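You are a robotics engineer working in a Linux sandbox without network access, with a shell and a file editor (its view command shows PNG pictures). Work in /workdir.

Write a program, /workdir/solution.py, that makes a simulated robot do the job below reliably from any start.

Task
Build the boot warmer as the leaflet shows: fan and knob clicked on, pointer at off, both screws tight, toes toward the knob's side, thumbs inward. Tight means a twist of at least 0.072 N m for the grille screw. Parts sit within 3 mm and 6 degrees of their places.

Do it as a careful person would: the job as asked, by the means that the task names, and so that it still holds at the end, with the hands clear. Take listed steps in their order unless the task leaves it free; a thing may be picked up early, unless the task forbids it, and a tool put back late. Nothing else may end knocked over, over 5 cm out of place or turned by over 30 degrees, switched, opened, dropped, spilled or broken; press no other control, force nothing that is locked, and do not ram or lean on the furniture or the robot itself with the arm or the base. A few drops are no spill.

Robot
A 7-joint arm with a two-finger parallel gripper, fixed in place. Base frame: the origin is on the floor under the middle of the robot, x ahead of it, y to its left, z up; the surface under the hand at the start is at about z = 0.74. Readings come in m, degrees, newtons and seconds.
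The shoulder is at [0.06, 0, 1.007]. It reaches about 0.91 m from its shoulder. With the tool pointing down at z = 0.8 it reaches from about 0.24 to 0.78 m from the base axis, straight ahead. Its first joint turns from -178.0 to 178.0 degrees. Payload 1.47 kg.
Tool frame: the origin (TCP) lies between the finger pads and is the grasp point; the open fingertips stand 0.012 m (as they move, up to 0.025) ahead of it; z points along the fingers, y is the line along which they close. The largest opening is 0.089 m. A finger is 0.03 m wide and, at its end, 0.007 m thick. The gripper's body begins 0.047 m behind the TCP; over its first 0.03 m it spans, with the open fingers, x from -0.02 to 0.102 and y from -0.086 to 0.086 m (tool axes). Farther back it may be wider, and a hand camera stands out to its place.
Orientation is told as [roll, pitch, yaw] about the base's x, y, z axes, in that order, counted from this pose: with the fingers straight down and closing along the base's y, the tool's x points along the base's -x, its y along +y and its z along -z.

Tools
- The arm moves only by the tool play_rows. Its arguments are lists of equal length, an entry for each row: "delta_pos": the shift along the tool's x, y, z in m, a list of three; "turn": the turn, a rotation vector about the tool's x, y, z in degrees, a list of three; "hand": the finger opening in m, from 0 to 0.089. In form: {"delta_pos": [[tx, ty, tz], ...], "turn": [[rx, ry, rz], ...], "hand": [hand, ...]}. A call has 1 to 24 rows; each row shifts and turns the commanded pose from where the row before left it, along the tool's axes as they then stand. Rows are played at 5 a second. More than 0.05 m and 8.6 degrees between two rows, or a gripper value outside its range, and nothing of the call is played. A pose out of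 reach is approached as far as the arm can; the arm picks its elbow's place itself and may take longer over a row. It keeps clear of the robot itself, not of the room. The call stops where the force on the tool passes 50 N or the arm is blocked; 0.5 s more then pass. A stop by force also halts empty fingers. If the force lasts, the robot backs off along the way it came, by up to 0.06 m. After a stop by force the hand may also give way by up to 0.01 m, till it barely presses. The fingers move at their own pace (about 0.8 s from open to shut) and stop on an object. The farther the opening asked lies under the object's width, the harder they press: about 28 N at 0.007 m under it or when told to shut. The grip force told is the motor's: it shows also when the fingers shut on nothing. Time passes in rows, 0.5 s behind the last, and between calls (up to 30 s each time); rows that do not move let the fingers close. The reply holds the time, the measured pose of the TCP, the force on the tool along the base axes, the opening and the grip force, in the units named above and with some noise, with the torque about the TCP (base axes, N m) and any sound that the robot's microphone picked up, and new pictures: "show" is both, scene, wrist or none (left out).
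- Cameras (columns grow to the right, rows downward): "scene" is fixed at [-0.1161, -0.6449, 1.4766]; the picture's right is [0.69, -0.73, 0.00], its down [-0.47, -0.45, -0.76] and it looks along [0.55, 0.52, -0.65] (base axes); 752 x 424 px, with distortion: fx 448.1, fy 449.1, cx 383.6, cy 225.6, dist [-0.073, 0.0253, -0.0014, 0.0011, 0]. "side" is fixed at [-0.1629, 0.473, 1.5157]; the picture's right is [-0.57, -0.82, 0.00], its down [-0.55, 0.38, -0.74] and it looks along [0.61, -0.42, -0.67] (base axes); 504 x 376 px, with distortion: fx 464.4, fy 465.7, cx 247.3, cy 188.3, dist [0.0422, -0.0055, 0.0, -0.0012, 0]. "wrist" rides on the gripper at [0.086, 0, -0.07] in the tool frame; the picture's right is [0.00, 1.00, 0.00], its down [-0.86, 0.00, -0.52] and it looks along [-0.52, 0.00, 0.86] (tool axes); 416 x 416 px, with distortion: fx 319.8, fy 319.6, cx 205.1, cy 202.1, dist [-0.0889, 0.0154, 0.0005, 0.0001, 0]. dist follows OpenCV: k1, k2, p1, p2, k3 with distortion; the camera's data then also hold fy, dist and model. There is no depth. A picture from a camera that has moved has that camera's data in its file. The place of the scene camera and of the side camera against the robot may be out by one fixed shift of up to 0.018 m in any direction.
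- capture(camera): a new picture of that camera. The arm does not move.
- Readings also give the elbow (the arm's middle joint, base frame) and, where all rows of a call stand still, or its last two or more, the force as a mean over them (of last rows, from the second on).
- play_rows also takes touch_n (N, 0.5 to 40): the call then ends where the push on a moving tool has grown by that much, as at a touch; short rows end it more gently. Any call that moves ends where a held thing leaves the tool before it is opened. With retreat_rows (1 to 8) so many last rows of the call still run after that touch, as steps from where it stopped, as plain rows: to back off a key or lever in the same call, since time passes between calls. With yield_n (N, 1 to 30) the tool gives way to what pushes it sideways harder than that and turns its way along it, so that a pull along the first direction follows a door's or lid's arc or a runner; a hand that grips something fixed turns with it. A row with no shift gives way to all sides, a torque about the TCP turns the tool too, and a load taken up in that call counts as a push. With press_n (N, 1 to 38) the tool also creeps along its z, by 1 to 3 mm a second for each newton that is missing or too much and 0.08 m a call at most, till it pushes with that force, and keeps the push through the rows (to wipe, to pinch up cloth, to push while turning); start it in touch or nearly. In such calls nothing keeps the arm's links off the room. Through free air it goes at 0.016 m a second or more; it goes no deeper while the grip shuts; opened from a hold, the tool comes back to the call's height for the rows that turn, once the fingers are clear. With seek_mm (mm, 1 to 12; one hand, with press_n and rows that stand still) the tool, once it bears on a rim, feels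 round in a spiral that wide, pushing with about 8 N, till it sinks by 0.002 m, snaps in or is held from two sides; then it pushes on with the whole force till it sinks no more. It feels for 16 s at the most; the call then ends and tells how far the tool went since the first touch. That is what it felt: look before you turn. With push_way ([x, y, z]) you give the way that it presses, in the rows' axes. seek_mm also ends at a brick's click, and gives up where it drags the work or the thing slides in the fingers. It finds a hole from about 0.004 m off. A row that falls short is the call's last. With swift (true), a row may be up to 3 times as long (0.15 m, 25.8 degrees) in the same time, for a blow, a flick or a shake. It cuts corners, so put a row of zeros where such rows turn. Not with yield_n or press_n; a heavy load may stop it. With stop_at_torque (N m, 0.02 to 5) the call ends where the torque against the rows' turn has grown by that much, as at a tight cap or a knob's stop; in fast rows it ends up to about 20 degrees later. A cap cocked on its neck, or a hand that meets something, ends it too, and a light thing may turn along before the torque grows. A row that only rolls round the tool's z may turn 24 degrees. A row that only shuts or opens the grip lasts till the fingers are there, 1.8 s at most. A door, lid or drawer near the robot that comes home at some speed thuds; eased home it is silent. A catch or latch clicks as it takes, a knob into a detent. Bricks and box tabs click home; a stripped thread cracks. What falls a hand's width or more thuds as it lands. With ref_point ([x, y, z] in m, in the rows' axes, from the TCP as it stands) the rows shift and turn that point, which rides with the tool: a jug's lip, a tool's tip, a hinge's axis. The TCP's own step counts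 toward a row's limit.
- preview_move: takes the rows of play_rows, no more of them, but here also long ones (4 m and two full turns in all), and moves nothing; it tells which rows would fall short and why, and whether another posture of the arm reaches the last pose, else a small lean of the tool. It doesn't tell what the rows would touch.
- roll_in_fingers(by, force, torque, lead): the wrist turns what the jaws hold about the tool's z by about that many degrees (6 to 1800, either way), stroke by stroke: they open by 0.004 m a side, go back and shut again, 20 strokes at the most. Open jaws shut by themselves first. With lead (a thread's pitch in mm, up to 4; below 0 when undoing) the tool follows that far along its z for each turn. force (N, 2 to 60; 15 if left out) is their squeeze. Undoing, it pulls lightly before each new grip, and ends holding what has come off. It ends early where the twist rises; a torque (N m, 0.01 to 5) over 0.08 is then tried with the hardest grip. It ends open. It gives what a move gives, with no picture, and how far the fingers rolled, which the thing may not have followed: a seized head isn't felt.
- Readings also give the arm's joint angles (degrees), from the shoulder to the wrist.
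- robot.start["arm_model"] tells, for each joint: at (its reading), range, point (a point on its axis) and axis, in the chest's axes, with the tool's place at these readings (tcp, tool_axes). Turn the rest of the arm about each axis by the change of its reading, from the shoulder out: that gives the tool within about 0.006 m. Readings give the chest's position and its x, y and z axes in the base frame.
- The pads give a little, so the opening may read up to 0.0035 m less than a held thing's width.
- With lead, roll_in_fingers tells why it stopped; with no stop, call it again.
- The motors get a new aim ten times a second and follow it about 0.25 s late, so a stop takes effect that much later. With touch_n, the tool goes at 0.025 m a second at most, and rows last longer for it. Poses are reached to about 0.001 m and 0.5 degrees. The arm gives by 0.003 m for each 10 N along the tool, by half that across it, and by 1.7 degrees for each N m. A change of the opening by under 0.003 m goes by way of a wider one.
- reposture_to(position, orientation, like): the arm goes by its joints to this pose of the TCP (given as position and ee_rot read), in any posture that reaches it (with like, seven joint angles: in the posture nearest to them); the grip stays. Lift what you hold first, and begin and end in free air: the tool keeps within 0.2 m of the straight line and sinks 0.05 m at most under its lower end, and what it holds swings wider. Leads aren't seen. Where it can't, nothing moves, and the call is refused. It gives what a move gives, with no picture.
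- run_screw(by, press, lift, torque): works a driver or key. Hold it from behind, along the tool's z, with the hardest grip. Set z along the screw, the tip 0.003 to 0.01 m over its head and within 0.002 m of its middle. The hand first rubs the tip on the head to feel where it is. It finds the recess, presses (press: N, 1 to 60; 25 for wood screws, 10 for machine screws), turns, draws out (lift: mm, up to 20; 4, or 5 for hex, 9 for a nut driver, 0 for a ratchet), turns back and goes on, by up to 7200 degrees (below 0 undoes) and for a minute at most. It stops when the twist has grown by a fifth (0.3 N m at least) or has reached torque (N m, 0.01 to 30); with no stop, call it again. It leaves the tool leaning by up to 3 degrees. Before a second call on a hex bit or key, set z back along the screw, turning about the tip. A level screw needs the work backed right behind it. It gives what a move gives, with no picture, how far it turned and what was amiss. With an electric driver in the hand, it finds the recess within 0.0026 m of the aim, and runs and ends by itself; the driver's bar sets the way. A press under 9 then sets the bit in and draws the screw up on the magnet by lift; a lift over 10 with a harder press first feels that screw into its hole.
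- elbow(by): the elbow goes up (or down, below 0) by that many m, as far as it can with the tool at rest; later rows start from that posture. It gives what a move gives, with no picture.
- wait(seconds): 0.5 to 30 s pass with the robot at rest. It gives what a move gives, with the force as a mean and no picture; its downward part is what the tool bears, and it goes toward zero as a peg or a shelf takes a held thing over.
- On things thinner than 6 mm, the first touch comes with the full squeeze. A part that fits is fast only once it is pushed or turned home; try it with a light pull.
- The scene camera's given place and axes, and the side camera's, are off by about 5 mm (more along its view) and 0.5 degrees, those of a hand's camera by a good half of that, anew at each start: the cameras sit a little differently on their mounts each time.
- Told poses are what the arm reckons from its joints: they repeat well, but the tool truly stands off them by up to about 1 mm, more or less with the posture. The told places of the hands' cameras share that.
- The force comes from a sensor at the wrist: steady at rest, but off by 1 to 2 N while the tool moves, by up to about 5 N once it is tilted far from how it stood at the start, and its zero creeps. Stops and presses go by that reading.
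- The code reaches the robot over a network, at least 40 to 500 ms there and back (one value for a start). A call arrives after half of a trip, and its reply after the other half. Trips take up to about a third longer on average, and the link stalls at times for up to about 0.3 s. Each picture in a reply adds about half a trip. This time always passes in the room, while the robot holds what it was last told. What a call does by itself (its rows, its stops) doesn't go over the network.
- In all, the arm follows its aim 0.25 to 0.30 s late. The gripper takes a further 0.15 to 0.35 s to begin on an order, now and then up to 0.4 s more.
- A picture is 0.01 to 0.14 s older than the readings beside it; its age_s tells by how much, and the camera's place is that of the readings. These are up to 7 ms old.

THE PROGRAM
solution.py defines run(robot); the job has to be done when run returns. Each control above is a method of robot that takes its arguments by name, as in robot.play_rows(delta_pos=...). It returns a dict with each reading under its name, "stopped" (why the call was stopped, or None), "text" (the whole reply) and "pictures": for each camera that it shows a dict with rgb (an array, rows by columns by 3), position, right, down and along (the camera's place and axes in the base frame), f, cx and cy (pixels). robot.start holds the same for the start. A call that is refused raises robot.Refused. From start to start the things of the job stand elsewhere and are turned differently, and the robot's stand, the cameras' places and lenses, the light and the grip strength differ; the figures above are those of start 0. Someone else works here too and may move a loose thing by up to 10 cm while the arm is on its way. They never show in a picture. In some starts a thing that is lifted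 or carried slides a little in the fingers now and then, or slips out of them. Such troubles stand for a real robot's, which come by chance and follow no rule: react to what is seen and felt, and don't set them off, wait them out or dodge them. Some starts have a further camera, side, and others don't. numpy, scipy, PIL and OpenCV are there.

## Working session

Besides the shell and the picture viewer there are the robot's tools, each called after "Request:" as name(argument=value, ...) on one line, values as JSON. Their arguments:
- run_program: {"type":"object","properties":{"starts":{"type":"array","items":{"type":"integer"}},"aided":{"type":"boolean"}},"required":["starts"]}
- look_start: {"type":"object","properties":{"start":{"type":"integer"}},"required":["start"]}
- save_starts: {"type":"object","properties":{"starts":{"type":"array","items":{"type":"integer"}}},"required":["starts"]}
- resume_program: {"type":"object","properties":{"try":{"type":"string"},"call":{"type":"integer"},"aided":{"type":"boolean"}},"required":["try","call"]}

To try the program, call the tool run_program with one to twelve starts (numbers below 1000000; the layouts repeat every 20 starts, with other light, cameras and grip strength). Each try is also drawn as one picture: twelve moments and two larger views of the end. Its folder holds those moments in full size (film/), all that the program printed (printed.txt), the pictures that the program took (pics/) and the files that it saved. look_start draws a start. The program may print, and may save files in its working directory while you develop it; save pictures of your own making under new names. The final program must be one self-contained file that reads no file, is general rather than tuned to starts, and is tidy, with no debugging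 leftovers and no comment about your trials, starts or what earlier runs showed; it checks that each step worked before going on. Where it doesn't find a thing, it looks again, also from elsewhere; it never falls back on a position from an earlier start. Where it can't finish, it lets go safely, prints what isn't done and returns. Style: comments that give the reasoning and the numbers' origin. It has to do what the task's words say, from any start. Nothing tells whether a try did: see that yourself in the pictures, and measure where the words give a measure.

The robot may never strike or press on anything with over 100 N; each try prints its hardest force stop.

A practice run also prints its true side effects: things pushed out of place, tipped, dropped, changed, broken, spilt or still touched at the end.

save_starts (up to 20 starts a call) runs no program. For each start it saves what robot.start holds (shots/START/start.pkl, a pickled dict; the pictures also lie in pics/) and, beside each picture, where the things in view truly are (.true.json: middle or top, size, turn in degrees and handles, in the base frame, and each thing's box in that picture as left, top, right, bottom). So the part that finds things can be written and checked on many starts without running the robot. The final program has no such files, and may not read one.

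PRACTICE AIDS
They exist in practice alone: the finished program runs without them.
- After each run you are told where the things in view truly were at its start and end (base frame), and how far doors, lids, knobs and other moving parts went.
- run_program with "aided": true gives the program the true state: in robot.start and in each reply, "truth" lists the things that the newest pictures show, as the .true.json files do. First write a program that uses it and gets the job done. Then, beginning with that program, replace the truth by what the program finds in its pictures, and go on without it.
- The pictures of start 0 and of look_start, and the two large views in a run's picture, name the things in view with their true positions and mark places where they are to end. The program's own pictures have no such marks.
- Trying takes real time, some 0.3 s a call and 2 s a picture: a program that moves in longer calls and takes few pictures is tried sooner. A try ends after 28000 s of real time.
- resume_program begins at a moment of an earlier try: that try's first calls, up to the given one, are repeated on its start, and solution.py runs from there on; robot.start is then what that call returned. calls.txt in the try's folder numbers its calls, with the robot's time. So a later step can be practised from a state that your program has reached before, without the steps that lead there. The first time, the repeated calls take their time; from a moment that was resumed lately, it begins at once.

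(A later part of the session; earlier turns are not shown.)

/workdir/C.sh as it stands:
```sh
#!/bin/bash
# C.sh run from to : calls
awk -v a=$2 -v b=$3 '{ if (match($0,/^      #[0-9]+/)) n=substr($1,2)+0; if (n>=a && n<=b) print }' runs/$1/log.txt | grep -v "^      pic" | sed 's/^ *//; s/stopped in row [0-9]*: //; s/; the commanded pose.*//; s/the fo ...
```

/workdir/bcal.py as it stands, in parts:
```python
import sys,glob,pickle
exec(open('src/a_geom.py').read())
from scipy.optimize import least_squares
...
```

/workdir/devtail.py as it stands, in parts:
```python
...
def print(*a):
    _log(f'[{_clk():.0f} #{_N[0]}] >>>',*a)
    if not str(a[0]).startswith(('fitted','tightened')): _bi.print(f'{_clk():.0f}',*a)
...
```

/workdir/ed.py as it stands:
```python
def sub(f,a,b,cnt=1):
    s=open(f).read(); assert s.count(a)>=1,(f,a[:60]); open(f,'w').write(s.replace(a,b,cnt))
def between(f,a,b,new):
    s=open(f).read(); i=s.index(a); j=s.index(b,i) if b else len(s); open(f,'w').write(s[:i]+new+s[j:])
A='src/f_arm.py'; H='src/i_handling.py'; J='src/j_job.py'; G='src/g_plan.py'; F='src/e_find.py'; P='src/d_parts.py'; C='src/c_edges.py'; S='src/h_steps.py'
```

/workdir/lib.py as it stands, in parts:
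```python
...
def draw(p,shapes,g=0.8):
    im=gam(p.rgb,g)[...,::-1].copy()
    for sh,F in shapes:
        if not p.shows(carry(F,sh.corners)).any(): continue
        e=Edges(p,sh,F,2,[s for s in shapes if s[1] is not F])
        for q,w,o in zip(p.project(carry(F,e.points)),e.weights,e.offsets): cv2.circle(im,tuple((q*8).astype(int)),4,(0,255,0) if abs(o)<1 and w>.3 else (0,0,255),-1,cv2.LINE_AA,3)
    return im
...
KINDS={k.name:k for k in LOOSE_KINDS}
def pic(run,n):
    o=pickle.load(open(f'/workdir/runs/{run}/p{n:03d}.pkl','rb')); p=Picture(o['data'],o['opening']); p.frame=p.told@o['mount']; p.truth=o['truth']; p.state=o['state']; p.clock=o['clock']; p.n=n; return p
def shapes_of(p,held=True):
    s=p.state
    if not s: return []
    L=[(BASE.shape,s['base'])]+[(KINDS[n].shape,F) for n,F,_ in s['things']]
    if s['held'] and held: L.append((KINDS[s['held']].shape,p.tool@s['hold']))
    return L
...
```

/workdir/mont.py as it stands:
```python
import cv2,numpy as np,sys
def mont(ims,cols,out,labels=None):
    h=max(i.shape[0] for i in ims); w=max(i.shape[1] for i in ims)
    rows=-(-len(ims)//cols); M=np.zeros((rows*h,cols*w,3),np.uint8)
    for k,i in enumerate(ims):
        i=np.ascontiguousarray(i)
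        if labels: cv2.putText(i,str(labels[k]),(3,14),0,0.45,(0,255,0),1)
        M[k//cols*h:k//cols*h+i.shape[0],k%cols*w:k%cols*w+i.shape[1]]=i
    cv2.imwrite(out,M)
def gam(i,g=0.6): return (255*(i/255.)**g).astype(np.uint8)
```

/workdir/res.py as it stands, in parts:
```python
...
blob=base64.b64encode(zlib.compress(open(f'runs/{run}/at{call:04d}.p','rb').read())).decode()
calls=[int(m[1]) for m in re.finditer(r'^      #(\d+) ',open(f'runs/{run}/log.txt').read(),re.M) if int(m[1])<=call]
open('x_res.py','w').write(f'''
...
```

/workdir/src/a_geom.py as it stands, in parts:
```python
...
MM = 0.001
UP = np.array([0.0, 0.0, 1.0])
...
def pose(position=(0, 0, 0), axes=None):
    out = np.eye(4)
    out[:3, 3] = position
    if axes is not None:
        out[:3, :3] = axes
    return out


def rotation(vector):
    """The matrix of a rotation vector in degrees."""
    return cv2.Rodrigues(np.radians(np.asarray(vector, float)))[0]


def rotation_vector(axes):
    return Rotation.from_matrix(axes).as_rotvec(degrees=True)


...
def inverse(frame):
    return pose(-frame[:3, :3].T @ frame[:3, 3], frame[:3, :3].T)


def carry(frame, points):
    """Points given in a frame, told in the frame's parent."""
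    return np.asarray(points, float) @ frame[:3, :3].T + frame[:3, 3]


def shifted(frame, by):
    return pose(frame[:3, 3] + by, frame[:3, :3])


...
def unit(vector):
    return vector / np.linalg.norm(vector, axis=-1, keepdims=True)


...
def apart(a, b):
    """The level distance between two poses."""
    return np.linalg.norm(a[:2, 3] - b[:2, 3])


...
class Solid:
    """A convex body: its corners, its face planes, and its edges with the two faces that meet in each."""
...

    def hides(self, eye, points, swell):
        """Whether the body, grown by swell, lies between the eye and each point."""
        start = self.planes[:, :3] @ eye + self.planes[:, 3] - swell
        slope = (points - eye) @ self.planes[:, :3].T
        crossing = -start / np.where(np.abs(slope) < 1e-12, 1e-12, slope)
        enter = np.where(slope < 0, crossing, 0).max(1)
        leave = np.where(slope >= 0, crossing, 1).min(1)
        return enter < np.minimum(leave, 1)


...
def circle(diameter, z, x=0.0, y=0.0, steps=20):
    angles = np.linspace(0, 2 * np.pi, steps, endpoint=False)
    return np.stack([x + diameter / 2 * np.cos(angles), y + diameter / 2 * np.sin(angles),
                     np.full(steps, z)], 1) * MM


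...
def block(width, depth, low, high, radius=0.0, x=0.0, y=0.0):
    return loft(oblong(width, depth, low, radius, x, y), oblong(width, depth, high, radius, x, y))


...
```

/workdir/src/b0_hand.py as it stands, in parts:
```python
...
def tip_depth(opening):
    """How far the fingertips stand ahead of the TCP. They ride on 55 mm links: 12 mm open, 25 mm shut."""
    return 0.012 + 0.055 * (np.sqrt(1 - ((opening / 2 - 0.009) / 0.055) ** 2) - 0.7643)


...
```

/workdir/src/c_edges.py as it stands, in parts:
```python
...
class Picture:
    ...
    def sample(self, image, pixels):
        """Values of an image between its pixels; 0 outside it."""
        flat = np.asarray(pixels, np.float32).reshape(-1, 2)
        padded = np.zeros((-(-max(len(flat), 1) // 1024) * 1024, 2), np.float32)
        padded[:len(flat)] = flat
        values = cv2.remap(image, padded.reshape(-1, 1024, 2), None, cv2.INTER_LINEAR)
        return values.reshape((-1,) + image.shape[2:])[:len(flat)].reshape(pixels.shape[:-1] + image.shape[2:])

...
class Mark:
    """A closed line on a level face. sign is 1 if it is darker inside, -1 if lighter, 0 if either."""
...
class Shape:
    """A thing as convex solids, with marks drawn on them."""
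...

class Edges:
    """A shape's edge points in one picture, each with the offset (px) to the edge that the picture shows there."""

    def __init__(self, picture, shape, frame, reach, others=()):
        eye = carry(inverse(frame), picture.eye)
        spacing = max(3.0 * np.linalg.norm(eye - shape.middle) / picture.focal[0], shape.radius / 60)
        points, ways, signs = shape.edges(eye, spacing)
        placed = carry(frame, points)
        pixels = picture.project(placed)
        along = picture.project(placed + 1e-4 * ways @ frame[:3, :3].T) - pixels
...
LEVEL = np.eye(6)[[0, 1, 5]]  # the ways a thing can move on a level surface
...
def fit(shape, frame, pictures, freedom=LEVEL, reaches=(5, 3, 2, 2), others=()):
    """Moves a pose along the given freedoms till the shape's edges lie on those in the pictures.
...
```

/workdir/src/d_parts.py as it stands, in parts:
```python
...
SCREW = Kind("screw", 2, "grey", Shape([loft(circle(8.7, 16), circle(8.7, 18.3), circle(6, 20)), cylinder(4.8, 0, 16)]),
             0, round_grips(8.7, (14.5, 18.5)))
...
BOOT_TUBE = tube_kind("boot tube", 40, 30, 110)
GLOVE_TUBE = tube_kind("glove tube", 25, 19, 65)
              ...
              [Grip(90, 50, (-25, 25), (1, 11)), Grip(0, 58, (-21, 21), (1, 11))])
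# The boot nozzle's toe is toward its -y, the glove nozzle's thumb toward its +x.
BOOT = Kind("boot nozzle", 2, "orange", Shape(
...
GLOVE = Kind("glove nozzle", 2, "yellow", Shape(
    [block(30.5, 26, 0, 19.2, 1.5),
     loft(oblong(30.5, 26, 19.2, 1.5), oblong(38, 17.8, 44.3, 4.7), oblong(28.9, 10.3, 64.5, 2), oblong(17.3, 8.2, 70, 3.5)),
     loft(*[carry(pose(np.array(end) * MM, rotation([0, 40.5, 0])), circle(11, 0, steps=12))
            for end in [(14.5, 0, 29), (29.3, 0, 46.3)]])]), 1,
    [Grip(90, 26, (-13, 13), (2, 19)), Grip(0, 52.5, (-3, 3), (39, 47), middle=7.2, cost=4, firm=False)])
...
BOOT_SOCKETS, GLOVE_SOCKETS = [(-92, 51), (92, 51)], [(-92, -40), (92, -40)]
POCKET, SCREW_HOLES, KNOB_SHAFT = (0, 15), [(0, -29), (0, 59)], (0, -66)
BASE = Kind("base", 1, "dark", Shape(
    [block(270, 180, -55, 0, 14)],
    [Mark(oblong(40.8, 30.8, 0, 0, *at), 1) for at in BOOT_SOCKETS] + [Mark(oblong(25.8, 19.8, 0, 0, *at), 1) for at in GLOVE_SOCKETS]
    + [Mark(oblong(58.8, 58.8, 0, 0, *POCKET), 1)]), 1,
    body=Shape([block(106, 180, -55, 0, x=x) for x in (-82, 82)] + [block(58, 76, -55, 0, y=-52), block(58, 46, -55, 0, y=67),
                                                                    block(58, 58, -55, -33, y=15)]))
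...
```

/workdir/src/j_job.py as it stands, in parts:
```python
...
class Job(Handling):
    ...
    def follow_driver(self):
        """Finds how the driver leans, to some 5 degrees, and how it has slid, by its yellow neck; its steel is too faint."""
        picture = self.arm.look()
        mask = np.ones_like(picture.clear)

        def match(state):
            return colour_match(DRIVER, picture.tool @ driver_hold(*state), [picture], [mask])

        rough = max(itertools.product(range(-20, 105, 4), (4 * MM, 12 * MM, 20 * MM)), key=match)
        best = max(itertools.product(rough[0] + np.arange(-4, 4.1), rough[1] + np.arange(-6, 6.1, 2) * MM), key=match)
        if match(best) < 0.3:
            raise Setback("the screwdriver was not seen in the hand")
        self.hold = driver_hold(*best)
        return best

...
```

```bash
cd /workdir && f(){ ./C.sh $1 $2 $3 150 | grep -v "^review\|^hold same\|^base\|^search\|====" ; }; f 034_start21 130 133; f 034_start21 150 154; f 034_start21 538 543; f 034_start21 728 757; echo; f 034_start28 286 291; f 034_start28 604 614
```

```text
#130 play3  t181 p[0.5447,-0.3727,0.8199] [0.2,0.0,110.6] F[0.0,0.4,-0.5] Tz0.01 op19.9/0.1 q7 31 
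#131 play3 T4 t184 p[0.5451,-0.3726,0.7804] [0.2,0.0,110.6] F[-0.1,-0.1,-0.1] Tz0.02 op19.9/0.0 q7 31 
#132 play3  t186 p[0.5451,-0.3725,0.7805] [0.2,0.0,110.6] F[-0.2,-0.1,0.0] Tz0.01 op7.9/27.5 q7 31 
#133 play4  t187 p[0.5451,-0.3725,0.8098] [0.2,0.0,110.6] F[0.0,0.0,-0.3] Tz0.01 op0.0/9.4 q7 31 
[187 #133] >>> setback: the grille slipped out of the fingers
[187] recover
[187] look_around
#150 play3 T4 t209 p[0.5475,-0.373,0.7801] [0.1,-0.2,-70.4] F[0.1,-0.1,-0.4] Tz0.0 op20.4/0.1 q7 -146 
#151 play3  t210 p[0.5475,-0.373,0.7803] [0.1,-0.2,-70.4] F[0.1,-0.1,-0.1] Tz0.01 op7.9/28.1 q7 -146 
#152 play4  t212 p[0.5475,-0.3731,0.8105] [0.1,-0.2,-70.4] F[0.0,-0.1,-0.4] Tz0.01 op7.9/28.6 q7 -146 
#153 play3  t213 p[0.5469,-0.3724,0.9099] [0.1,-0.1,-70.4] F[0.1,0.4,-0.7] Tz0.0 op7.9/28.0 q7 -146 
#154 repo  t216 p[0.5629,-0.1502,0.9166] [0.1,-0.1,-141.5] F[1.4,3.5,1.1] Tz0.01 op0.0/20.0 q7 -55 ['heard: thud','stopped: the held thing left the to
[216 #154] >>> setback: the grille slipped out of the fingers
[216] recover
[216] look_around
#538 play3  t1120 p[0.3506,0.1633,0.8061] [0.0,0.0,-168.3] F[0.3,-0.2,-1.7] Tz0.0 op61.9/0.2 q7 17 
#539 play3 T4 t1122 p[0.3508,0.1634,0.7661] [0.0,0.0,-168.3] F[0.2,-0.5,-1.6] Tz0.0 op61.9/0.0 q7 18 
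#540 play3  t1124 p[0.3508,0.1634,0.7663] [0.0,0.0,-168.3] F[0.1,-0.7,-1.1] Tz0.0 op49.9/22.8 q7 18 
#541 play4  t1125 p[0.3501,0.1638,0.7956] [0.0,0.0,-168.3] F[0.2,-0.4,-1.9] Tz0.0 op49.9/22.2 q7 17 
#542 play3  t1126 p[0.3505,0.1631,0.8966] [0.0,0.0,-168.3] F[0.5,-0.2,-1.9] Tz0.0 op49.9/22.8 q7 18 
#543 repo  t1128 p[0.4962,-0.1123,0.9247] [0.2,-0.4,93.2] F[-0.1,-1.6,-1.9] Tz0.0 op40.8/0.1 q7 72 ['heard: thud','stopped: the held thing left the to
[1128 #543] >>> setback: the drip collar slipped out of the fingers
[1128] recover
[1128] look_around
#728 play3  t1378 p[0.3981,-0.1919,0.8496] [-0.3,24.9,72.6] F[0.7,-0.5,-1.6] Tz-0.05 op38.4/0.1 q7 116 
#730 play3  t1380 p[0.3926,-0.2104,0.809] [0.2,24.7,72.3] F[0.3,-0.8,-1.7] Tz-0.04 op38.4/0.1 q7 120 
#731 play3 T4 t1382 p[0.3877,-0.2267,0.773] [0.1,24.7,72.4] F[0.4,-1.1,-1.5] Tz-0.05 op38.4/0.1 q7 124 
#732 play3  t1384 p[0.3877,-0.2266,0.7729] [0.1,24.7,72.4] F[0.3,-1.0,-1.7] Tz-0.04 op26.0/22.8 q7 124 
#733 play4  t1386 p[0.3876,-0.227,0.8024] [0.1,24.7,72.4] F[0.4,-1.3,-1.9] Tz-0.06 op26.0/22.7 q7 119 
#734 play3  t1387 p[0.3873,-0.2271,0.9029] [0.1,24.7,72.4] F[0.5,-1.1,-1.5] Tz-0.06 op26.0/22.8 q7 106 
#735 repo  t1392 p[0.4738,0.0222,0.9526] [0.0,24.9,-90.0] F[0.4,-1.0,-1.6] Tz0.01 op26.0/22.3 q7 -112 
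#736 play1  t1393 p[0.4737,0.022,0.9528] [0.1,24.9,-90.1] F[0.4,-0.9,-1.4] Tz0.02 op26.0/22.3 q7 -112 
p158 true-held [0.5,0.1,-0.1] yaw 0 tilt 0 op 26.0
#738 play3  t1395 p[0.4733,0.0227,0.8825] [-0.3,25.0,-89.7] F[0.2,-0.9,-1.5] Tz0.01 op26.0/22.7 q7 -118 
p159 true-held [0.6,-0.3,-0.1] yaw 0 tilt 0 op 26.0
#740 play2  t1396 p[0.474,0.0221,0.877] [0.4,25.0,-89.9] F[0.2,-0.9,-1.5] Tz0.01 op26.0/22.9 q7 -119 
#741 play7 T3 t1398 p[0.4748,0.0224,0.8708] [0.4,25.0,-89.8] F[0.2,-1.1,-1.1] Tz0.02 op26.0/22.7 q7 -120 ["TOUCH
#742 play6 T7 t1399 p[0.4752,0.0224,0.8701] [0.4,25.0,-89.8] F[0.6,-1.1,-1.9] Tz0.03 op26.0/22.9 q7 -120 ["TOUCH
press False left 15.2 short 0
#743 play2  t1400 p[0.4742,0.0222,0.8784] [0.4,25.0,-89.9] F[0.4,-0.8,-1.7] Tz0.01 op26.0/22.7 q7 -119 
p160 true-held [0.4,-0.0,-0.5] yaw 0 tilt 2 op 26.0
hold d[-0.8,-0.0,1.8] r[0.0,-0.0,0.0] cpu 0.3
#745 play2  t1402 p[0.4736,0.0209,0.8738] [-0.2,25.0,-90.0] F[0.6,-0.8,-1.7] Tz0.03 op26.0/22.7 q7 -119 
#746 play7 T3 t1403 p[0.4743,0.0207,0.87] [-0.1,25.1,-90.0] F[0.7,-0.9,-0.9] Tz0.02 op26.0/22.8 q7 -119 ["TOUCH
#747 play7 T7 t1404 p[0.4743,0.0202,0.8698] [0.1,25.0,-89.9] F[0.6,-0.9,-1.6] Tz0.03 op26.0/22.6 q7 -120 ["TOUCH
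press False left 16.9 short 0
#748 play2  t1405 p[0.4738,0.0205,0.8753] [0.1,25.0,-89.9] F[0.5,-1.1,-1.9] Tz0.02 op26.0/22.5 q7 -119 
p161 true-held [-0.8,0.3,1.2] yaw 0 tilt 3 op 26.0
#750 play2  t1407 p[0.473,0.0245,0.8744] [0.1,25.0,-89.9] F[0.5,-1.2,-1.7] Tz0.02 op26.0/22.1 q7 -119 
#751 play7 T3 t1409 p[0.4736,0.0242,0.8548] [0.1,25.0,-89.9] F[0.5,-1.3,-1.1] Tz0.02 op26.0/22.6 q7 -121 ["TOUCH
#752 play2 T7 t1410 p[0.474,0.0241,0.8548] [0.1,25.0,-89.9] F[0.4,-1.3,-0.4] Tz0.0 op26.0/22.2 q7 -121 ["TOUCH
#753 play3 T12 t1412 p[0.4746,0.0239,0.8548] [0.1,25.0,-89.8] F[0.3,-1.1,-0.2] Tz0.01 op26.0/22.7 q7 -121 ["TOUCH
#754 play4 T20 t1413 p[0.4751,0.0231,0.8543] [0.4,25.3,-89.6] F[-3.6,-1.2,18.4] Tz0.07 op26.0/22.3 q7 -122 
press True left 1.4 short 0
#755 play1  t1414 p[0.4751,0.023,0.8543] [0.4,25.2,-89.7] F[-3.5,-1.2,18.5] Tz0.09 op26.0/22.5 q7 -122 
#756 play3  t1417 p[0.4748,0.023,0.8547] [0.4,25.2,-89.7] F[0.5,-1.2,-1.3] Tz0.03 op32.4/0.1 q7 -121 
#757 play5  t1418 p[0.473,0.0244,0.8888] [0.0,24.9,-89.8] F[0.0,-0.9,-1.3] Tz-0.02 op32.4/0.0 q7 -117 
[1418 #757] >>> setback: a move fell short (None)
[1418] recover

#286 play2  t712 p[0.5207,-0.0018,0.8551] [0.3,0.0,100.9] F[0.1,-0.7,0.0] Tz0.0 op43.9/0.0 q7 79 
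#288 play3  t713 p[0.5216,-0.0017,0.8104] [-0.1,0.1,101.4] F[-0.2,-0.6,-0.1] Tz0.0 op43.9/0.0 q7 78 
#289 play3 T4 t716 p[0.5215,-0.0017,0.7698] [-0.1,0.1,101.4] F[-0.3,-0.5,-0.1] Tz0.0 op43.9/0.0 q7 78 
#290 play3  t718 p[0.5215,-0.0018,0.7699] [-0.3,-0.4,101.4] F[-0.4,-0.6,0.1] Tz0.0 op32.0/20.4 q7 77 
#291 play4  t719 p[0.522,-0.0017,0.8003] [-0.3,-0.3,101.4] F[-0.1,-0.5,0.1] Tz0.0 op23.5/0.4 q7 77 
[719 #291] >>> setback: the knob slipped out of the fingers
[719] recover
[719] look_around
#604 repo  t1174 p[0.7161,0.1801,1.0643] [-0.1,24.9,159.0] F[-0.2,-0.6,0.2] Tz0.05 op64.3/0.0 q7 47 
#605 play1  t1175 p[0.7159,0.1804,1.0641] [-0.1,24.9,159.1] F[-0.2,-0.7,0.4] Tz0.05 op64.3/0.1 q7 47 
#607 play7  t1178 p[0.7971,0.147,0.8765] [-0.1,25.2,158.4] F[-0.4,-0.6,0.3] Tz0.05 op64.3/0.1 q7 47 
#609 play3  t1179 p[0.8158,0.1447,0.835] [0.1,24.7,151.6] F[-0.3,-0.5,0.1] Tz0.04 op64.3/0.1 q7 53 
#610 play3 T4 t1182 p[0.831,0.1366,0.7991] [0.0,25.0,151.5] F[0.0,-0.6,0.4] Tz0.04 op64.3/0.2 q7 52 
#611 play3  t1184 p[0.8309,0.1367,0.7993] [0.0,25.0,151.5] F[-0.3,-0.3,0.9] Tz0.04 op53.0/18.2 q7 52 
#612 play4  t1185 p[0.8304,0.1365,0.8291] [0.0,25.0,151.5] F[-0.6,-0.9,0.3] Tz0.07 op53.0/18.7 q7 51 
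[1185] set_down
#613 play3  t1187 p[0.8013,0.1315,0.9289] [0.0,25.0,151.5] F[-0.5,-0.3,0.1] Tz0.04 op53.0/18.9 q7 50 
#614 repo  t1190 p[0.4664,0.4247,1.0344] [0.3,25.4,-91.1] F[-2.3,1.4,2.9] Tz-0.07 op43.5/0.0 q7 -60 ['heard: thud','stopped: the held thing left the t
[1190 #614] >>> setback: the glove nozzle slipped out of the fingers
[1190] recover
[1190] look_around
```

```bash
cd /workdir && cat > t1.py <<'E'
from lib import *
L=[('034_start21',n) for n in (135,136,158,159,160,161,165,166,168)]+[('034_start28',n) for n in (92,125,127)]
ims=[]
for r,n in L:
    p=pic(r,n); ims.append(cv2.resize(draw(p,shapes_of(p),0.7)[100:400,58:358],(340,340),interpolation=cv2.INTER_CUBIC))
mont(ims,4,'v/a.png',[n for r,n in L])
E
python3 t1.py
```

```text
(no output)
```

View /workdir/v/a.png

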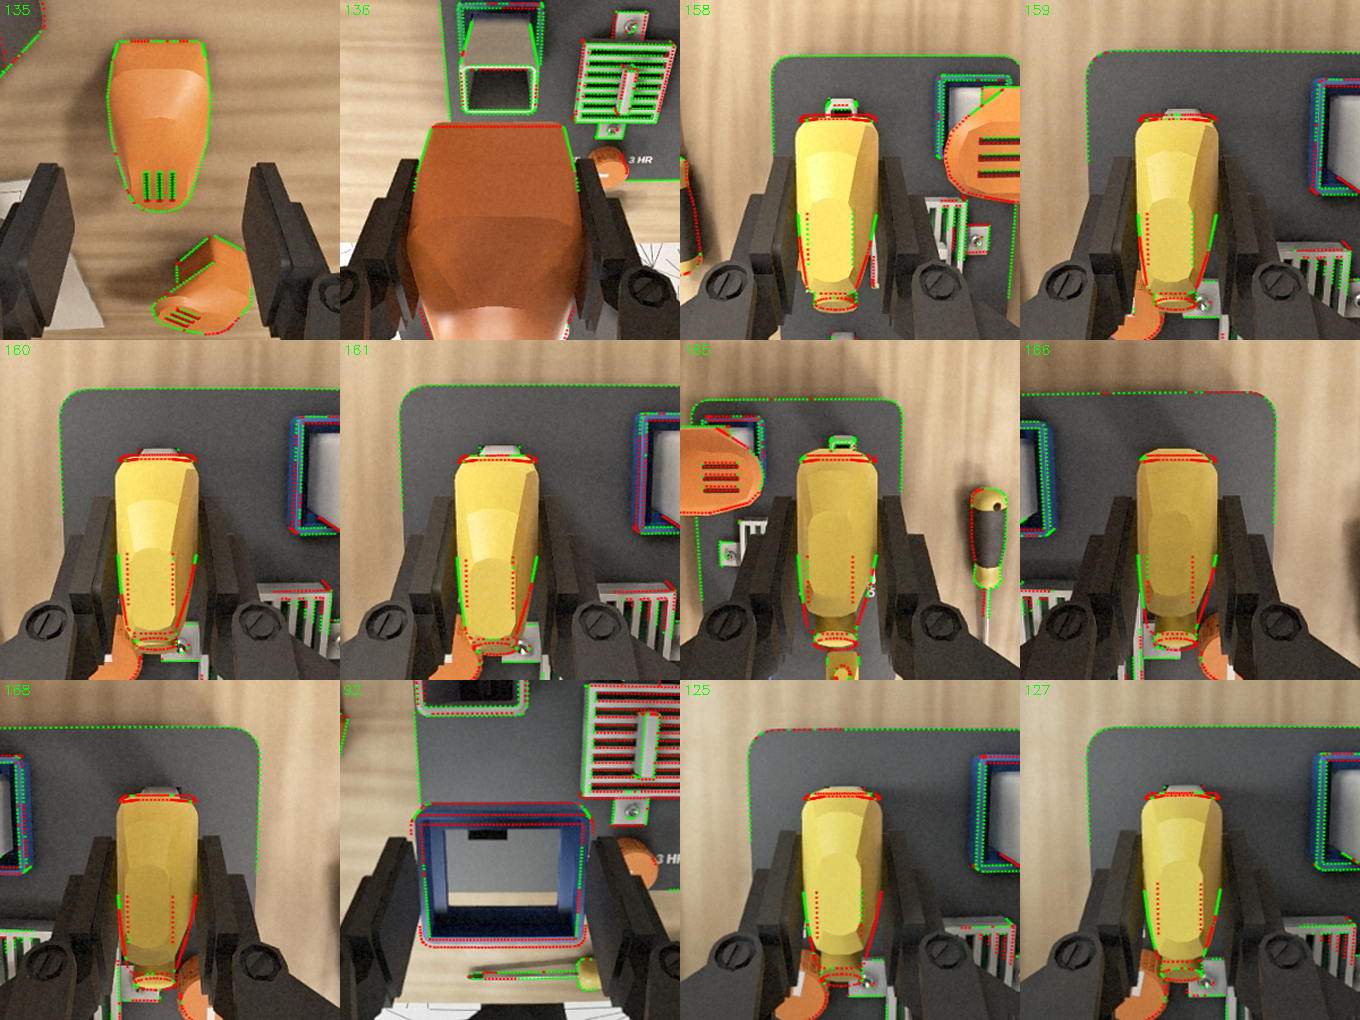

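```bash
cd /workdir && ./C.sh 034_start21 757 760 150; python3 - <<'E'
from ed import *
s=open(C).read()
s=s.replace('''class Edges:
''','''class Tracing:
    """The edges that a picture shows on a thing, in the tool frame. It stands in for the thing's shape where only
    a change of pose is asked for: the shape then has to give no more than the edges' rough distances."""

    def __init__(self, picture, shape, frame):
        slopes = np.stack([cv2.Sobel(picture.opponent, -1, dx, 1 - dx, scale=1 / 8) for dx in (1, 0)], -1)
        strongest = np.take_along_axis(slopes, np.linalg.norm(slopes, axis=3).argmax(2)[..., None, None], 2)[:, :, 0]
        lines = cv2.Canny(*[np.int16(10 * strongest[..., axis]) for axis in (0, 1)], 20, 30, L2gradient=True) * picture.clear
        pixels = np.argwhere(lines)[:, ::-1].astype(float)
        eye, rays = carry(inverse(frame), picture.eye), picture.rays(pixels) @ frame[:3, :3]
        depths = np.min([solid.entry(eye, eye + rays, 1.2 * MM) for solid in shape.solids], 0)
        pixels, depths = pixels[depths < 1], depths[depths < 1, None] + 2 * MM
        normals = unit(picture.sample(strongest, pixels))
        before, mid, after = (np.linalg.norm(picture.sample(strongest, pixels + k * normals), axis=1) for k in (-1, 0, 1))
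        pixels += normals * 0.5 * np.clip((before - after) / np.minimum(before - 2 * mid + after, -1e-6), -1, 1)[:, None]
        self.points, beside = (carry(inverse(picture.tool), picture.eye + depths * picture.rays(at))
                               for at in (pixels, pixels + normals[:, ::-1] * [1, -1]))
        self.ways, self.middle, self.radius = unit(beside - self.points), np.zeros(3), shape.radius

    def edges(self, eye, spacing):
        return self.points, self.ways, np.zeros(len(self.points))


class Edges:
''',1)
open(C,'w').write(s)
sub('src/a_geom.py','''    def hides(self, eye, points, swell):
        """Whether the body, grown by swell, lies between the eye and each point."""
''','''    def entry(self, eye, points, swell):
        """At what share of the way from the eye to each point the body, grown by swell, begins; 1 if it is not met."""
''')
sub('src/a_geom.py','''        return enter < np.minimum(leave, 1)
''','''        return np.where(enter < np.minimum(leave, 1), enter, 1)

    def hides(self, eye, points, swell):
        return self.entry(eye, points, swell) < 1
''')
E
cat > t2.py <<'E'
from lib import *
def track(tr,p,c,prior):
    tool=p.tool; x,y,z=tool[:3,:3].T; up=unit(UP-y*y[2]); side=np.cross(y,up); o=np.zeros(3)
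    def at(s,t): return shifted(tool@pose(c,rotation([0,t,0]))@pose(-c),-s*up)
    G=[(s*MM,t) for s in np.arange(-4.5,10,1.5) for t in range(-10,11,2)]
    def sc(F):
        e=Edges(p,tr,F,2); w=np.abs(e.normals[:,1])
        return (np.minimum(2*e.weights,1)*np.exp(-0.5*(e.offsets/0.8)**2)*w).sum()/ (np.abs(tr.ways[:,1]).sum())
    v=np.array([sc(at(*g)) for g in G]); 
    turn=np.r_[np.cross(y,-tool[:3,:3]@c),y]
    res=[]
    for i in list(np.argsort(-v)[:3])+[G.index((0,0))]:
        F,sh=fit(tr,at(*G[i]),[p],np.array([[*up,*o],turn]),(3,2,2)); res.append((sc(F),F))
    s0=res[-1][0]; s,F=max(res,key=lambda r:r[0])
    F3,_=fit(tr,F,[p],np.array([[*up,*o],turn,[*side,*o]]),(2,2))
    def d(F):
        D=inverse(tool)@F; m=tool[:3,:3]@(carry(D,c)-c); return f'{-m@up*1e3:.1f} {m@side*1e3:.1f} {rotation_vector(D[:3,:3])[1]:.1f}'
    return f'{s:.2f}({sc(tool):.2f}) [{d(F)}] [{d(F3)}]'
for run in sys.argv[1:]:
    n=len(glob.glob(f'runs/{run}/p*.pkl')); line=''
    for i in range(1,n+1):
        p=pic(run,i); s=p.state
        if not s or not s['held'] or s['held']=='screwdriver':
            if line: print(line); line=''
            continue
        k=KINDS[s['held']]; t=time.time()
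        if not line:
            tr=Tracing(p,k.shape,p.tool@s['hold']); line=f"{run[9:]} p{i} {k.name[:9]:9s} n{len(tr.points)}"; j=0; continue
        j+=1
        if j>1: line+=' | '+track(tr,p,np.array([0,0,tip_depth(p.opening)-0.008]),0)
    if line: print(line)
print(time.time()-t)
E
time python3 t2.py 032_start3 032_start1 032_start5 | cut -c1-200
```

```text
#757 play5  t1418 p[0.473,0.0244,0.8888] [0.0,24.9,-89.8] F[0.0,-0.9,-1.3] Tz-0.02 op32.4/0.0 q7 -117 
[1418 #757] >>> setback: a move fell short (None)
[1418] recover
#758 play2  t1419 p[0.4737,-0.0032,0.9493] [0.1,24.9,-89.8] F[0.3,-1.4,-1.6] Tz0.0 op32.4/0.0 q7 -115 
base 0.99 d[-0.1,-0.2,0.0] r[0.0,0.0,-0.0] (513.5,-50.7,795.0;-89.9)
sitting glove nozzle 0.0 pics 1 p162 cpu 0.2 ([0.6,1.9,-0.0],0,0)
[1419 #759] >>> fitted: glove nozzle
[1419] ==== call 759 fit_part ['glove nozzle']
[1419] take glove nozzle (650.0,-384.4,740.0;133.2) cost 9.5 w 26 gap 6.0 tilt 25 skew 0.0 tips [8.1,0.0,10.0] short 0
#760 play3  t1421 p[0.4738,-0.0032,0.9488] [0.0,24.9,-89.8] F[0.6,-1.1,-1.6] Tz0.03 op38.4/0.0 q7 -115 
3 p20 fan wheel n384 | 0.62(0.61) [0.1 -0.0 0.3] [-0.2 -0.3 0.2] | 0.63(0.63) [0.0 0.0 0.5] [-0.2 -0.2 0.4]
3 p28 filter pa n589 | 0.58(0.57) [-0.0 -0.0 -0.3] [-0.4 -0.2 -0.1] | 0.64(0.62) [-0.0 -0.0 -0.2] [-0.3 -0.2 0.0]
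3 p36 grille    n1980 | 0.86(0.85) [-0.1 0.0 0.1] [0.1 0.1 0.0] | 0.92(0.92) [-0.0 -0.0 -0.0] [0.1 0.1 -0.0]
3 p44 screw     n178 | 0.54(0.50) [-0.6 -0.0 -1.9] [-3.4 -2.3 -4.8] | 0.56(0.49) [-0.4 0.0 -1.0] [-3.3 -2.3 -1.6]
3 p52 screw     n158 | 0.87(0.87) [-0.2 0.0 1.5] [-0.4 -0.2 1.5] | 0.92(0.92) [-0.0 0.0 0.2] [0.7 0.8 0.4] | 0.85(0.85) [-0.0 0.0 -0.1] [0.7 0.7 0.1]
3 p74 knob      n772 | 0.55(0.53) [-0.1 0.0 -0.2] [-0.1 0.0 -0.2] | 0.56(0.55) [-0.1 0.0 -0.2] [-0.1 -0.0 -0.2]
3 p82 scent pod n434 | 0.67(0.67) [-0.1 -0.0 0.0] [-0.1 0.0 0.0] | 0.73(0.72) [-0.1 -0.0 0.4] [-0.1 -0.0 0.4]
3 p90 scent pod n370 | 0.56(0.15) [4.9 -0.0 0.0] [5.8 1.2 2.6] | 0.63(0.10) [4.7 -0.0 0.6] [5.6 0.9 2.3]
3 p98 boot tube n642 | 0.68(0.68) [0.0 -0.0 -0.1] [-0.1 -0.2 -0.1] | 0.71(0.70) [-0.0 -0.0 -0.1] [-0.2 -0.2 -0.1]
3 p106 boot tube n616 | 0.74(0.73) [-0.0 0.0 0.1] [-0.1 -0.1 0.1] | 0.78(0.77) [-0.0 0.0 0.1] [-0.1 -0.0 0.1]
3 p114 drip coll n1429 | 0.67(0.66) [0.1 -0.0 -0.1] [0.2 0.1 -0.2] | 0.73(0.72) [0.0 -0.0 -0.0] [0.1 0.0 -0.1]
3 p122 drip coll n1610 | 0.47(0.06) [2.7 -0.0 -1.1] [2.4 -0.2 -0.9] | 0.49(0.07) [2.7 -0.0 -0.9] [2.0 -0.3 -0.4]
3 p130 boot nozz n570 | 0.48(0.46) [-0.1 0.0 -0.2] [-0.2 -0.1 -0.3] | 0.45(0.45) [-0.1 0.0 0.0] [-0.2 -0.1 -0.1]
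3 p138 boot nozz n657 | 0.35(0.35) [0.1 -0.0 -0.5] [0.0 -0.2 -1.3] | 0.33(0.32) [0.1 -0.0 -0.5] [0.0 -0.3 -1.5]
3 p146 glove tub n540 | 0.58(0.57) [0.1 -0.0 0.1] [0.3 0.4 0.4] | 0.48(0.42) [0.2 -0.0 -0.1] [0.5 0.6 0.4]
3 p154 glove tub n274 | 0.74(0.66) [0.1 0.0 -0.4] [-0.1 -0.9 -0.4] | 0.80(0.76) [0.0 0.0 -0.4] [-0.2 -1.0 -0.3]
3 p162 glove noz n399 | 0.73(0.72) [-0.1 0.0 0.9] [0.0 0.2 0.6] | 0.77(0.76) [-0.1 0.0 1.1] [-0.0 0.1 0.9]
3 p170 glove noz n698 | 0.61(0.61) [-0.1 0.0 -0.1] [-0.1 -0.0 -0.0] | 0.59(0.59) [-0.0 0.0 -0.0] [-0.1 -0.0 0.0]
1 p20 fan wheel n450 | 0.48(0.47) [0.3 0.0 0.3] [-0.6 -0.7 -0.7] | 0.56(0.55) [0.1 0.0 -1.5] [-0.6 -0.6 -1.9]
1 p28 filter pa n605 | 0.65(0.65) [0.1 0.0 -0.2] [-0.0 -0.1 -0.2] | 0.75(0.73) [-0.1 0.0 -0.3] [-0.3 -0.1 -0.1]
1 p36 grille    n2227 | 0.75(0.74) [-0.0 -0.0 0.0] [-0.1 -0.1 0.1] | 0.75(0.75) [0.0 0.0 0.1] [-0.2 -0.1 0.1]
1 p44 screw     n181 | 0.53(0.53) [0.1 0.0 0.2] [2.7 2.0 1.2] | 0.56(0.51) [1.0 0.0 10.7] [4.2 2.5 12.5]
1 p52 screw     n175 | 0.66(0.62) [-0.6 -0.0 5.1] [5.9 6.1 2.2] | 0.64(0.63) [0.1 -0.0 0.0] [4.9 5.0 1.4]
1 p71 knob      n665 | 0.55(0.53) [-0.0 0.0 1.1] [0.6 0.7 1.1] | 0.59(0.57) [0.0 0.0 0.9] [0.0 -0.0 0.9]
1 p79 scent pod n428 | 0.55(0.52) [-0.2 -0.0 -0.1] [0.3 0.6 1.2] | 0.57(0.55) [-0.2 -0.0 0.8] [0.5 0.8 2.2]
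1 p87 scent pod n363 | 0.62(0.54) [-0.1 -0.0 -0.9] [-0.2 -0.2 -1.3] | 0.73(0.73) [-0.1 0.0 -0.1] [-0.3 -0.3 -0.6]
1 p99 boot tube n673 | 0.84(0.83) [0.0 -0.0 0.1] [-0.1 -0.2 0.0] | 0.85(0.85) [0.0 -0.0 0.0] [-0.2 -0.3 -0.0]
5 p20 fan wheel n550 | 0.51(0.50) [0.1 0.0 -0.2] [-0.6 -0.6 -0.2] | 0.51(0.51) [-0.1 -0.0 -1.3] [-0.9 -0.8 -0.4]
5 p28 filter pa n448 | 0.61(0.60) [-0.1 0.0 0.2] [-0.1 0.0 0.2] | 0.54(0.51) [-0.2 -0.0 0.1] [-0.2 0.0 0.1]
5 p36 grille    n2273 | 0.73(0.73) [-0.0 0.0 0.2] [-0.2 -0.1 0.3] | 0.77(0.77) [-0.0 -0.0 0.1] [-0.2 -0.1 0.1]
5 p44 screw     n188 | 0.53(0.36) [1.3 -0.0 7.5] [0.5 -0.7 7.0] | 0.55(0.51) [-0.2 0.0 -0.6] [-0.4 -0.2 -0.7]
5 p55 screw     n128 | 0.46(0.40) [0.8 -0.0 -1.5] [-2.6 -1.5 -2.2] | 0.45(0.44) [5.1 0.0 -10.9] [-1.6 -3.1 -12.3]
0.24919819831848145
real	0m29.754s
user	0m28.410s
sys	0m0.390s
```

```bash
cd /workdir && for r in 21 25 28; do echo == $r; grep -E "run_|play[0-9]+ T2 |driver lean" runs/034_start$r/log.txt | sed 's/^ *//; s/stopped in row.*//; s/, /,/g; s/ Tz.*op/ op/; s/ q7 [-0-9]*//' | awk '{print}' | head -34 | cut -c1-150; done
```

```text
== 21
driver lean -2.0 G 22 cpu 0.2
#265 play19 T2 t364 p[0.4856,-0.0496,0.9822] [0.1,0.2,173.1] F[0.7,0.2,-0.1] op31.6/26.4 ["
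#267 run_  t415 p[0.484,-0.0505,0.9847] [-0.1,2.3,-117.9] F[-0.5,0.2,4.2] opped: the bit has found no recess']
driver lean -1.0 G 22 cpu 0.2
#285 play19 T2 t437 p[0.4856,-0.0499,0.9847] [0.0,0.0,172.9] F[0.3,0.0,-0.4] op31.6/26.4 ["
#287 run_  t483 p[0.484,-0.0487,0.9813] [-0.3,1.7,43.1] F[0.2,0.1,-1.1] opped: it turns freely and follows no thread']
driver lean -2.0 G 22 cpu 0.2
#305 play19 T2 t509 p[0.4843,-0.0502,0.9825] [-0.1,0.2,173.3] F[0.4,0.0,-0.8] op31.6/26.4 ["
#307 run_  t562 p[0.484,-0.0495,0.9839] [0.4,0.7,42.7] F[0.3,0.1,-1.7] op31.6/26.1 ['turned: 918.0']
#308 run_  t618 p[0.4838,-0.0506,0.9811] [0.7,0.5,62.3] F[0.1,0.1,-1.8] op31.6/26.5 ['turned: 1003.0']
#309 run_  t629 p[0.4839,-0.051,0.9767] [0.2,0.4,64.8] F[-0.3,0.3,0.1] opped: the twist has grown']
#310 run_  t641 p[0.4857,-0.0503,0.9765] [0.1,0.7,-123.5] F[-0.1,-0.2,-0.5] opped: the twist has grown']
driver lean -1.0 G 22 cpu 0.2
#328 play19 T2 t665 p[0.5716,-0.051,0.9819] [-0.2,0.2,174.3] F[-0.1,0.1,-1.3] op31.6/26.0 ["
#330 run_  t707 p[0.5663,-0.0471,0.975] [-0.5,1.2,64.4] F[0.3,0.3,0.0] opped: the bit has left its recess']
driver lean -2.0 G 22 cpu 0.2
#348 play19 T2 t733 p[0.5728,-0.05,0.9805] [0.0,0.1,174.4] F[0.4,0.0,-0.6] op31.6/26.2 ["
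#350 run_  t784 p[0.5714,-0.051,0.9839] [0.3,0.1,35.2] F[0.3,0.6,-1.9] op31.6/26.1 ['turned: 483.0']
#351 run_  t834 p[0.5722,-0.0498,0.9788] [0.0,0.2,50.7] F[0.9,-0.1,-1.8] op31.6/25.5 ['turned: 1000.0']
#352 run_  t863 p[0.5724,-0.0501,0.9727] [0.2,0.6,158.3] F[0.6,-0.3,-0.6] opped: the twist has grown']
#353 run_  t871 p[0.5742,-0.0499,0.9726] [0.5,0.2,145.2] F[0.6,-0.5,-0.7] opped: the twist has grown']
driver lean -2.0 G 18 cpu 0.2
== 25
driver lean -2.0 G 24 cpu 0.3
#219 play19 T2 t324 p[0.4843,-0.1002,0.9846] [0.0,0.1,166.5] F[-0.3,-0.6,-0.1] op31.7/23.3 ["
#221 run_  t386 p[0.483,-0.0996,0.9851] [0.2,0.4,40.0] F[-0.1,-0.5,-0.8] op32.0/22.4 ['turned: 928.0']
#222 run_  t441 p[0.4837,-0.1006,0.9837] [0.3,0.6,60.3] F[-0.3,-0.1,-0.9] op32.0/23.1 ['turned: 912.0']
#223 run_  t472 p[0.4845,-0.1003,0.978] [0.1,0.8,-149.2] F[-0.4,-0.8,0.5] opped: the twist has grown']
#224 run_  t480 p[0.4852,-0.1003,0.9779] [0.0,0.5,-160.8] F[-0.3,-0.7,0.4] opped: the twist has grown']
driver lean -2.0 G 24 cpu 0.2
#242 play19 T2 t505 p[0.5728,-0.1,0.9843] [-0.1,-0.1,168.7] F[-0.3,-0.6,-0.2] op32.0/22.5 ["
#244 run_  t572 p[0.5719,-0.0998,0.9857] [0.2,1.5,36.6] F[-0.7,-0.6,-1.3] op32.0/22.8 ['turned: 838.0']
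#245 run_  t626 p[0.5705,-0.0997,0.9826] [0.3,1.7,56.1] F[-0.2,-0.2,-1.5] op32.0/23.3 ['turned: 1003.0']
#246 run_  t647 p[0.5717,-0.0999,0.9786] [0.0,1.7,99.5] F[0.1,-0.2,0.0] opped: the twist has grown']
#247 run_  t659 p[0.5725,-0.0992,0.9785] [0.2,1.4,-92.8] F[0.2,-0.4,0.0] opped: the twist has grown']
driver lean -4.0 G 24 cpu 0.3
== 28
driver lean -8.0 G 22 cpu 0.2
#217 play19 T2 t305 p[0.4138,0.3436,0.9837] [0.1,0.0,-136.0] F[0.1,-0.2,0.5] op31.6/21.5 ["
#219 run_  t371 p[0.4133,0.3423,0.9816] [-0.1,0.5,84.7] F[-0.1,-0.4,-0.9] op31.6/20.6 ['turned: 748.0']
#220 run_  t421 p[0.4127,0.3422,0.9765] [0.1,0.7,100.6] F[0.1,-0.4,-0.6] op31.6/20.5 ['turned: 970.0']
#221 run_  t478 p[0.4134,0.3426,0.9765] [0.1,0.7,116.1] F[0.1,-0.1,-0.3] op31.6/20.5 ['turned: 969.0']
#222 run_  t486 p[0.4124,0.3426,0.9702] [0.4,0.8,-69.9] F[0.7,0.1,0.2] opped: the twist has grown']
#223 run_  t493 p[0.4146,0.3425,0.9697] [-0.2,0.9,-82.0] F[-0.5,-0.6,5.1] opped: the twist has grown']
driver lean -2.0 G 16 cpu 0.2
#241 play19 T2 t520 p[0.4739,0.4046,0.9751] [0.3,0.2,-136.0] F[-0.5,-0.6,0.6] op31.6/20.3 ["
#243 run_  t582 p[0.4736,0.404,0.9767] [0.1,0.7,84.2] F[-0.4,-0.8,-0.6] op31.6/20.3 ['turned: 859.0']
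#244 run_  t633 p[0.4735,0.4044,0.9746] [0.1,0.9,100.0] F[-0.2,-0.5,-0.9] op31.6/20.3 ['turned: 1091.0']
#245 run_  t645 p[0.4745,0.4045,0.9694] [0.1,1.0,160.4] F[-0.4,-0.7,0.8] opped: the twist has grown']
#246 run_  t660 p[0.4738,0.4062,0.9695] [0.3,0.2,-34.2] F[-0.5,-0.7,1.3] opped: the twist has grown']
driver lean -1.0 G 14 cpu 0.2
#638 play9 T2 t1234 p[0.182,0.466,0.7876] [0.3,-44.4,-16.9] F[-0.4,-0.8,0.9] op52.7/18.4 ["
```

```bash
cd /workdir && cat > t3.py <<'E'
from lib import *
import re
class Rim(Shape):
    def __init__(s,shape,marks): Shape.__init__(s,[Solid(np.vstack([m.ends[:,0] for m in marks]+[m.ends[:,0]-5*MM*UP for m in marks]))],marks)
hole=Shape([block(22,20,0,4)],[Mark(circle(6.2,4),1)])
class Only:
    def __init__(s,sh,keep): s.sh,s.keep,s.middle,s.radius=sh,keep,sh.middle,sh.radius
    def edges(s,eye,sp):
        P,W,S=s.sh.edges(eye,sp/2); k=s.keep(P,S); return P[k],W[k],S[k]
for run in sys.argv[1:]:
    n=len(glob.glob(f'runs/{run}/p*.pkl')); line=''; log=open(f'runs/{run}/log.txt').read()
    for i in range(1,n+1):
        p=pic(run,i); s=p.state
        if not s or s['held'] not in ('screw','glove nozzle','boot nozzle','drip collar'):
            if line: print(line); line=''
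            continue
        k=KINDS[s['held']]; Sh=shapes_of(p); H=p.tool@s['hold']
        b,sh=fit(BASE.shape,s['base'],[p],LEVEL,(6,4,3,2),Sh[1:])
        if sh<0.25: continue
        if k is SCREW:
            F=min([b@pose([x*MM,y*MM,0]) for x,y in SCREW_HOLES],key=lambda F:apart(F,H)); shape=Only(hole,lambda P,S:S==1)
        else:
            t=GLOVE_TUBE if k is GLOVE else BOOT_TUBE
            F=min([b@pose([x*MM,y*MM,(-22 if k is GLOVE else -19)*MM]) for x,y in (GLOVE_SOCKETS if k is GLOVE else BOOT_SOCKETS)],key=lambda F:apart(F,H)); top=t.shape.corners[:,2].max()
            shape=Only(t.shape,lambda P,S:P[:,2]>top-0.006)
        if apart(F,H)>0.09: continue
        F2,sh2=fit(shape,F,[p],LEVEL[:2],(4,3,2),Sh[-1:])
        if not line: line=f'{run[9:]} p{i} {k.name[:10]}'
        d=(F2-F)[:3,3]@b[:3,:3]*1e3
        line+=f' | {d[0]:.1f} {d[1]:.1f} s{sh2:.2f} n{len(Edges(p,shape,F,2,Sh[-1:]).points)}'
    if line: print(line)
E
python3 t3.py 034_start21 034_start25 034_start26 034_start28 032_start3 032_start5| cut -c1-170
```

```text
21 p48 screw | -0.3 -0.2 s1.00 n21 | -0.3 0.3 s0.68 n23
21 p53 screw | -0.6 -0.0 s1.00 n20 | -1.0 -0.0 s0.81 n27
21 p107 drip colla | -0.3 0.7 s0.61 n267 | 0.0 0.0 s0.00 n0
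21 p131 drip colla | 0.7 0.0 s0.55 n206 | 0.0 0.0 s0.00 n0
21 p136 boot nozzl | -0.5 0.6 s0.90 n262 | -0.6 -0.1 s0.89 n43
21 p142 boot nozzl | -0.0 0.1 s0.56 n380 | 0.0 0.0 s0.00 n0
21 p158 glove nozz | -0.6 0.1 s0.71 n28 | 0.0 0.0 s0.00 n0 | 0.0 0.0 s0.00 n0 | 0.0 0.0 s0.00 n0
21 p165 glove nozz | 0.6 0.1 s0.93 n40 | 0.0 0.0 s0.00 n0 | 0.0 0.0 s0.00 n0 | 0.0 0.0 s0.00 n0
25 p35 screw | -0.4 1.5 s1.00 n21 | -0.6 1.7 s0.60 n29
25 p43 screw | -0.3 0.5 s1.00 n19 | -0.3 1.0 s1.00 n16
25 p89 drip colla | -0.4 0.2 s0.58 n240 | 0.0 0.0 s0.00 n0
25 p94 drip colla | 0.8 0.4 s0.54 n229 | 0.0 0.0 s0.00 n0
25 p99 boot nozzl | 0.3 -0.0 s0.66 n402 | 0.2 -0.0 s0.94 n43
25 p105 boot nozzl | -0.3 0.3 s0.84 n267 | -0.4 -0.7 s0.77 n46
25 p120 glove nozz | 0.1 0.0 s0.90 n83 | 0.1 0.6 s0.73 n127
25 p125 glove nozz | 0.1 -0.3 s0.79 n182 | 0.1 -0.5 s0.77 n149
26 p39 screw | 0.7 -1.3 s1.00 n21 | 1.0 -0.7 s0.74 n25 | 1.0 -0.7 s1.00 n18 | 0.7 -0.5 s0.77 n23 | 0.0 0.0 s0.00 n0
26 p47 screw | 0.5 -0.9 s1.00 n21 | 0.6 -1.0 s0.82 n28
28 p38 screw | 0.2 -0.1 s1.00 n21 | -0.1 -0.0 s0.75 n28
28 p43 screw | -0.2 -0.0 s1.00 n20 | -0.2 -0.0 s0.78 n27
28 p92 drip colla | -0.8 0.1 s0.60 n400 | 0.0 0.0 s0.00 n0
28 p97 drip colla | 0.0 0.0 s0.00 n0 | 0.0 0.0 s0.00 n0
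28 p102 boot nozzl | -0.6 -0.4 s0.71 n432 | 0.5 -0.6 s0.85 n44
28 p108 boot nozzl | -0.0 -0.1 s0.70 n396 | -0.7 -0.4 s0.76 n42
28 p124 glove nozz | -0.3 0.1 s0.88 n51 | 0.0 0.0 s0.00 n0 | 0.0 0.0 s0.00 n0 | 0.0 0.0 s0.00 n0
28 p138 glove nozz | 0.2 -0.5 s0.97 n124 | 0.0 0.0 s0.00 n0
3 p46 screw | 0.1 -0.1 s1.00 n21 | 0.4 0.3 s0.61 n28
3 p54 screw | 0.2 0.1 s1.00 n20 | 0.3 0.1 s0.70 n27 | 0.1 1.0 s0.85 n18
3 p116 drip colla | -0.5 0.1 s0.56 n274 | 0.0 0.0 s0.00 n0
3 p124 drip colla | -0.5 0.2 s0.56 n397 | 0.0 0.0 s0.00 n0
3 p132 boot nozzl | 0.2 0.3 s0.96 n255 | 0.1 -0.4 s0.77 n54
3 p140 boot nozzl | -0.4 -0.1 s0.66 n392 | 0.1 -0.7 s0.92 n44
3 p164 glove nozz | -0.1 0.2 s0.92 n107 | 0.4 0.3 s0.64 n128
3 p172 glove nozz | -0.3 0.4 s0.94 n35 | 0.0 0.0 s0.00 n0
5 p46 screw | -0.2 1.2 s1.00 n21 | 0.4 1.8 s0.90 n29
5 p57 screw | -0.9 1.3 s1.00 n19 | -0.1 1.5 s0.95 n16
```

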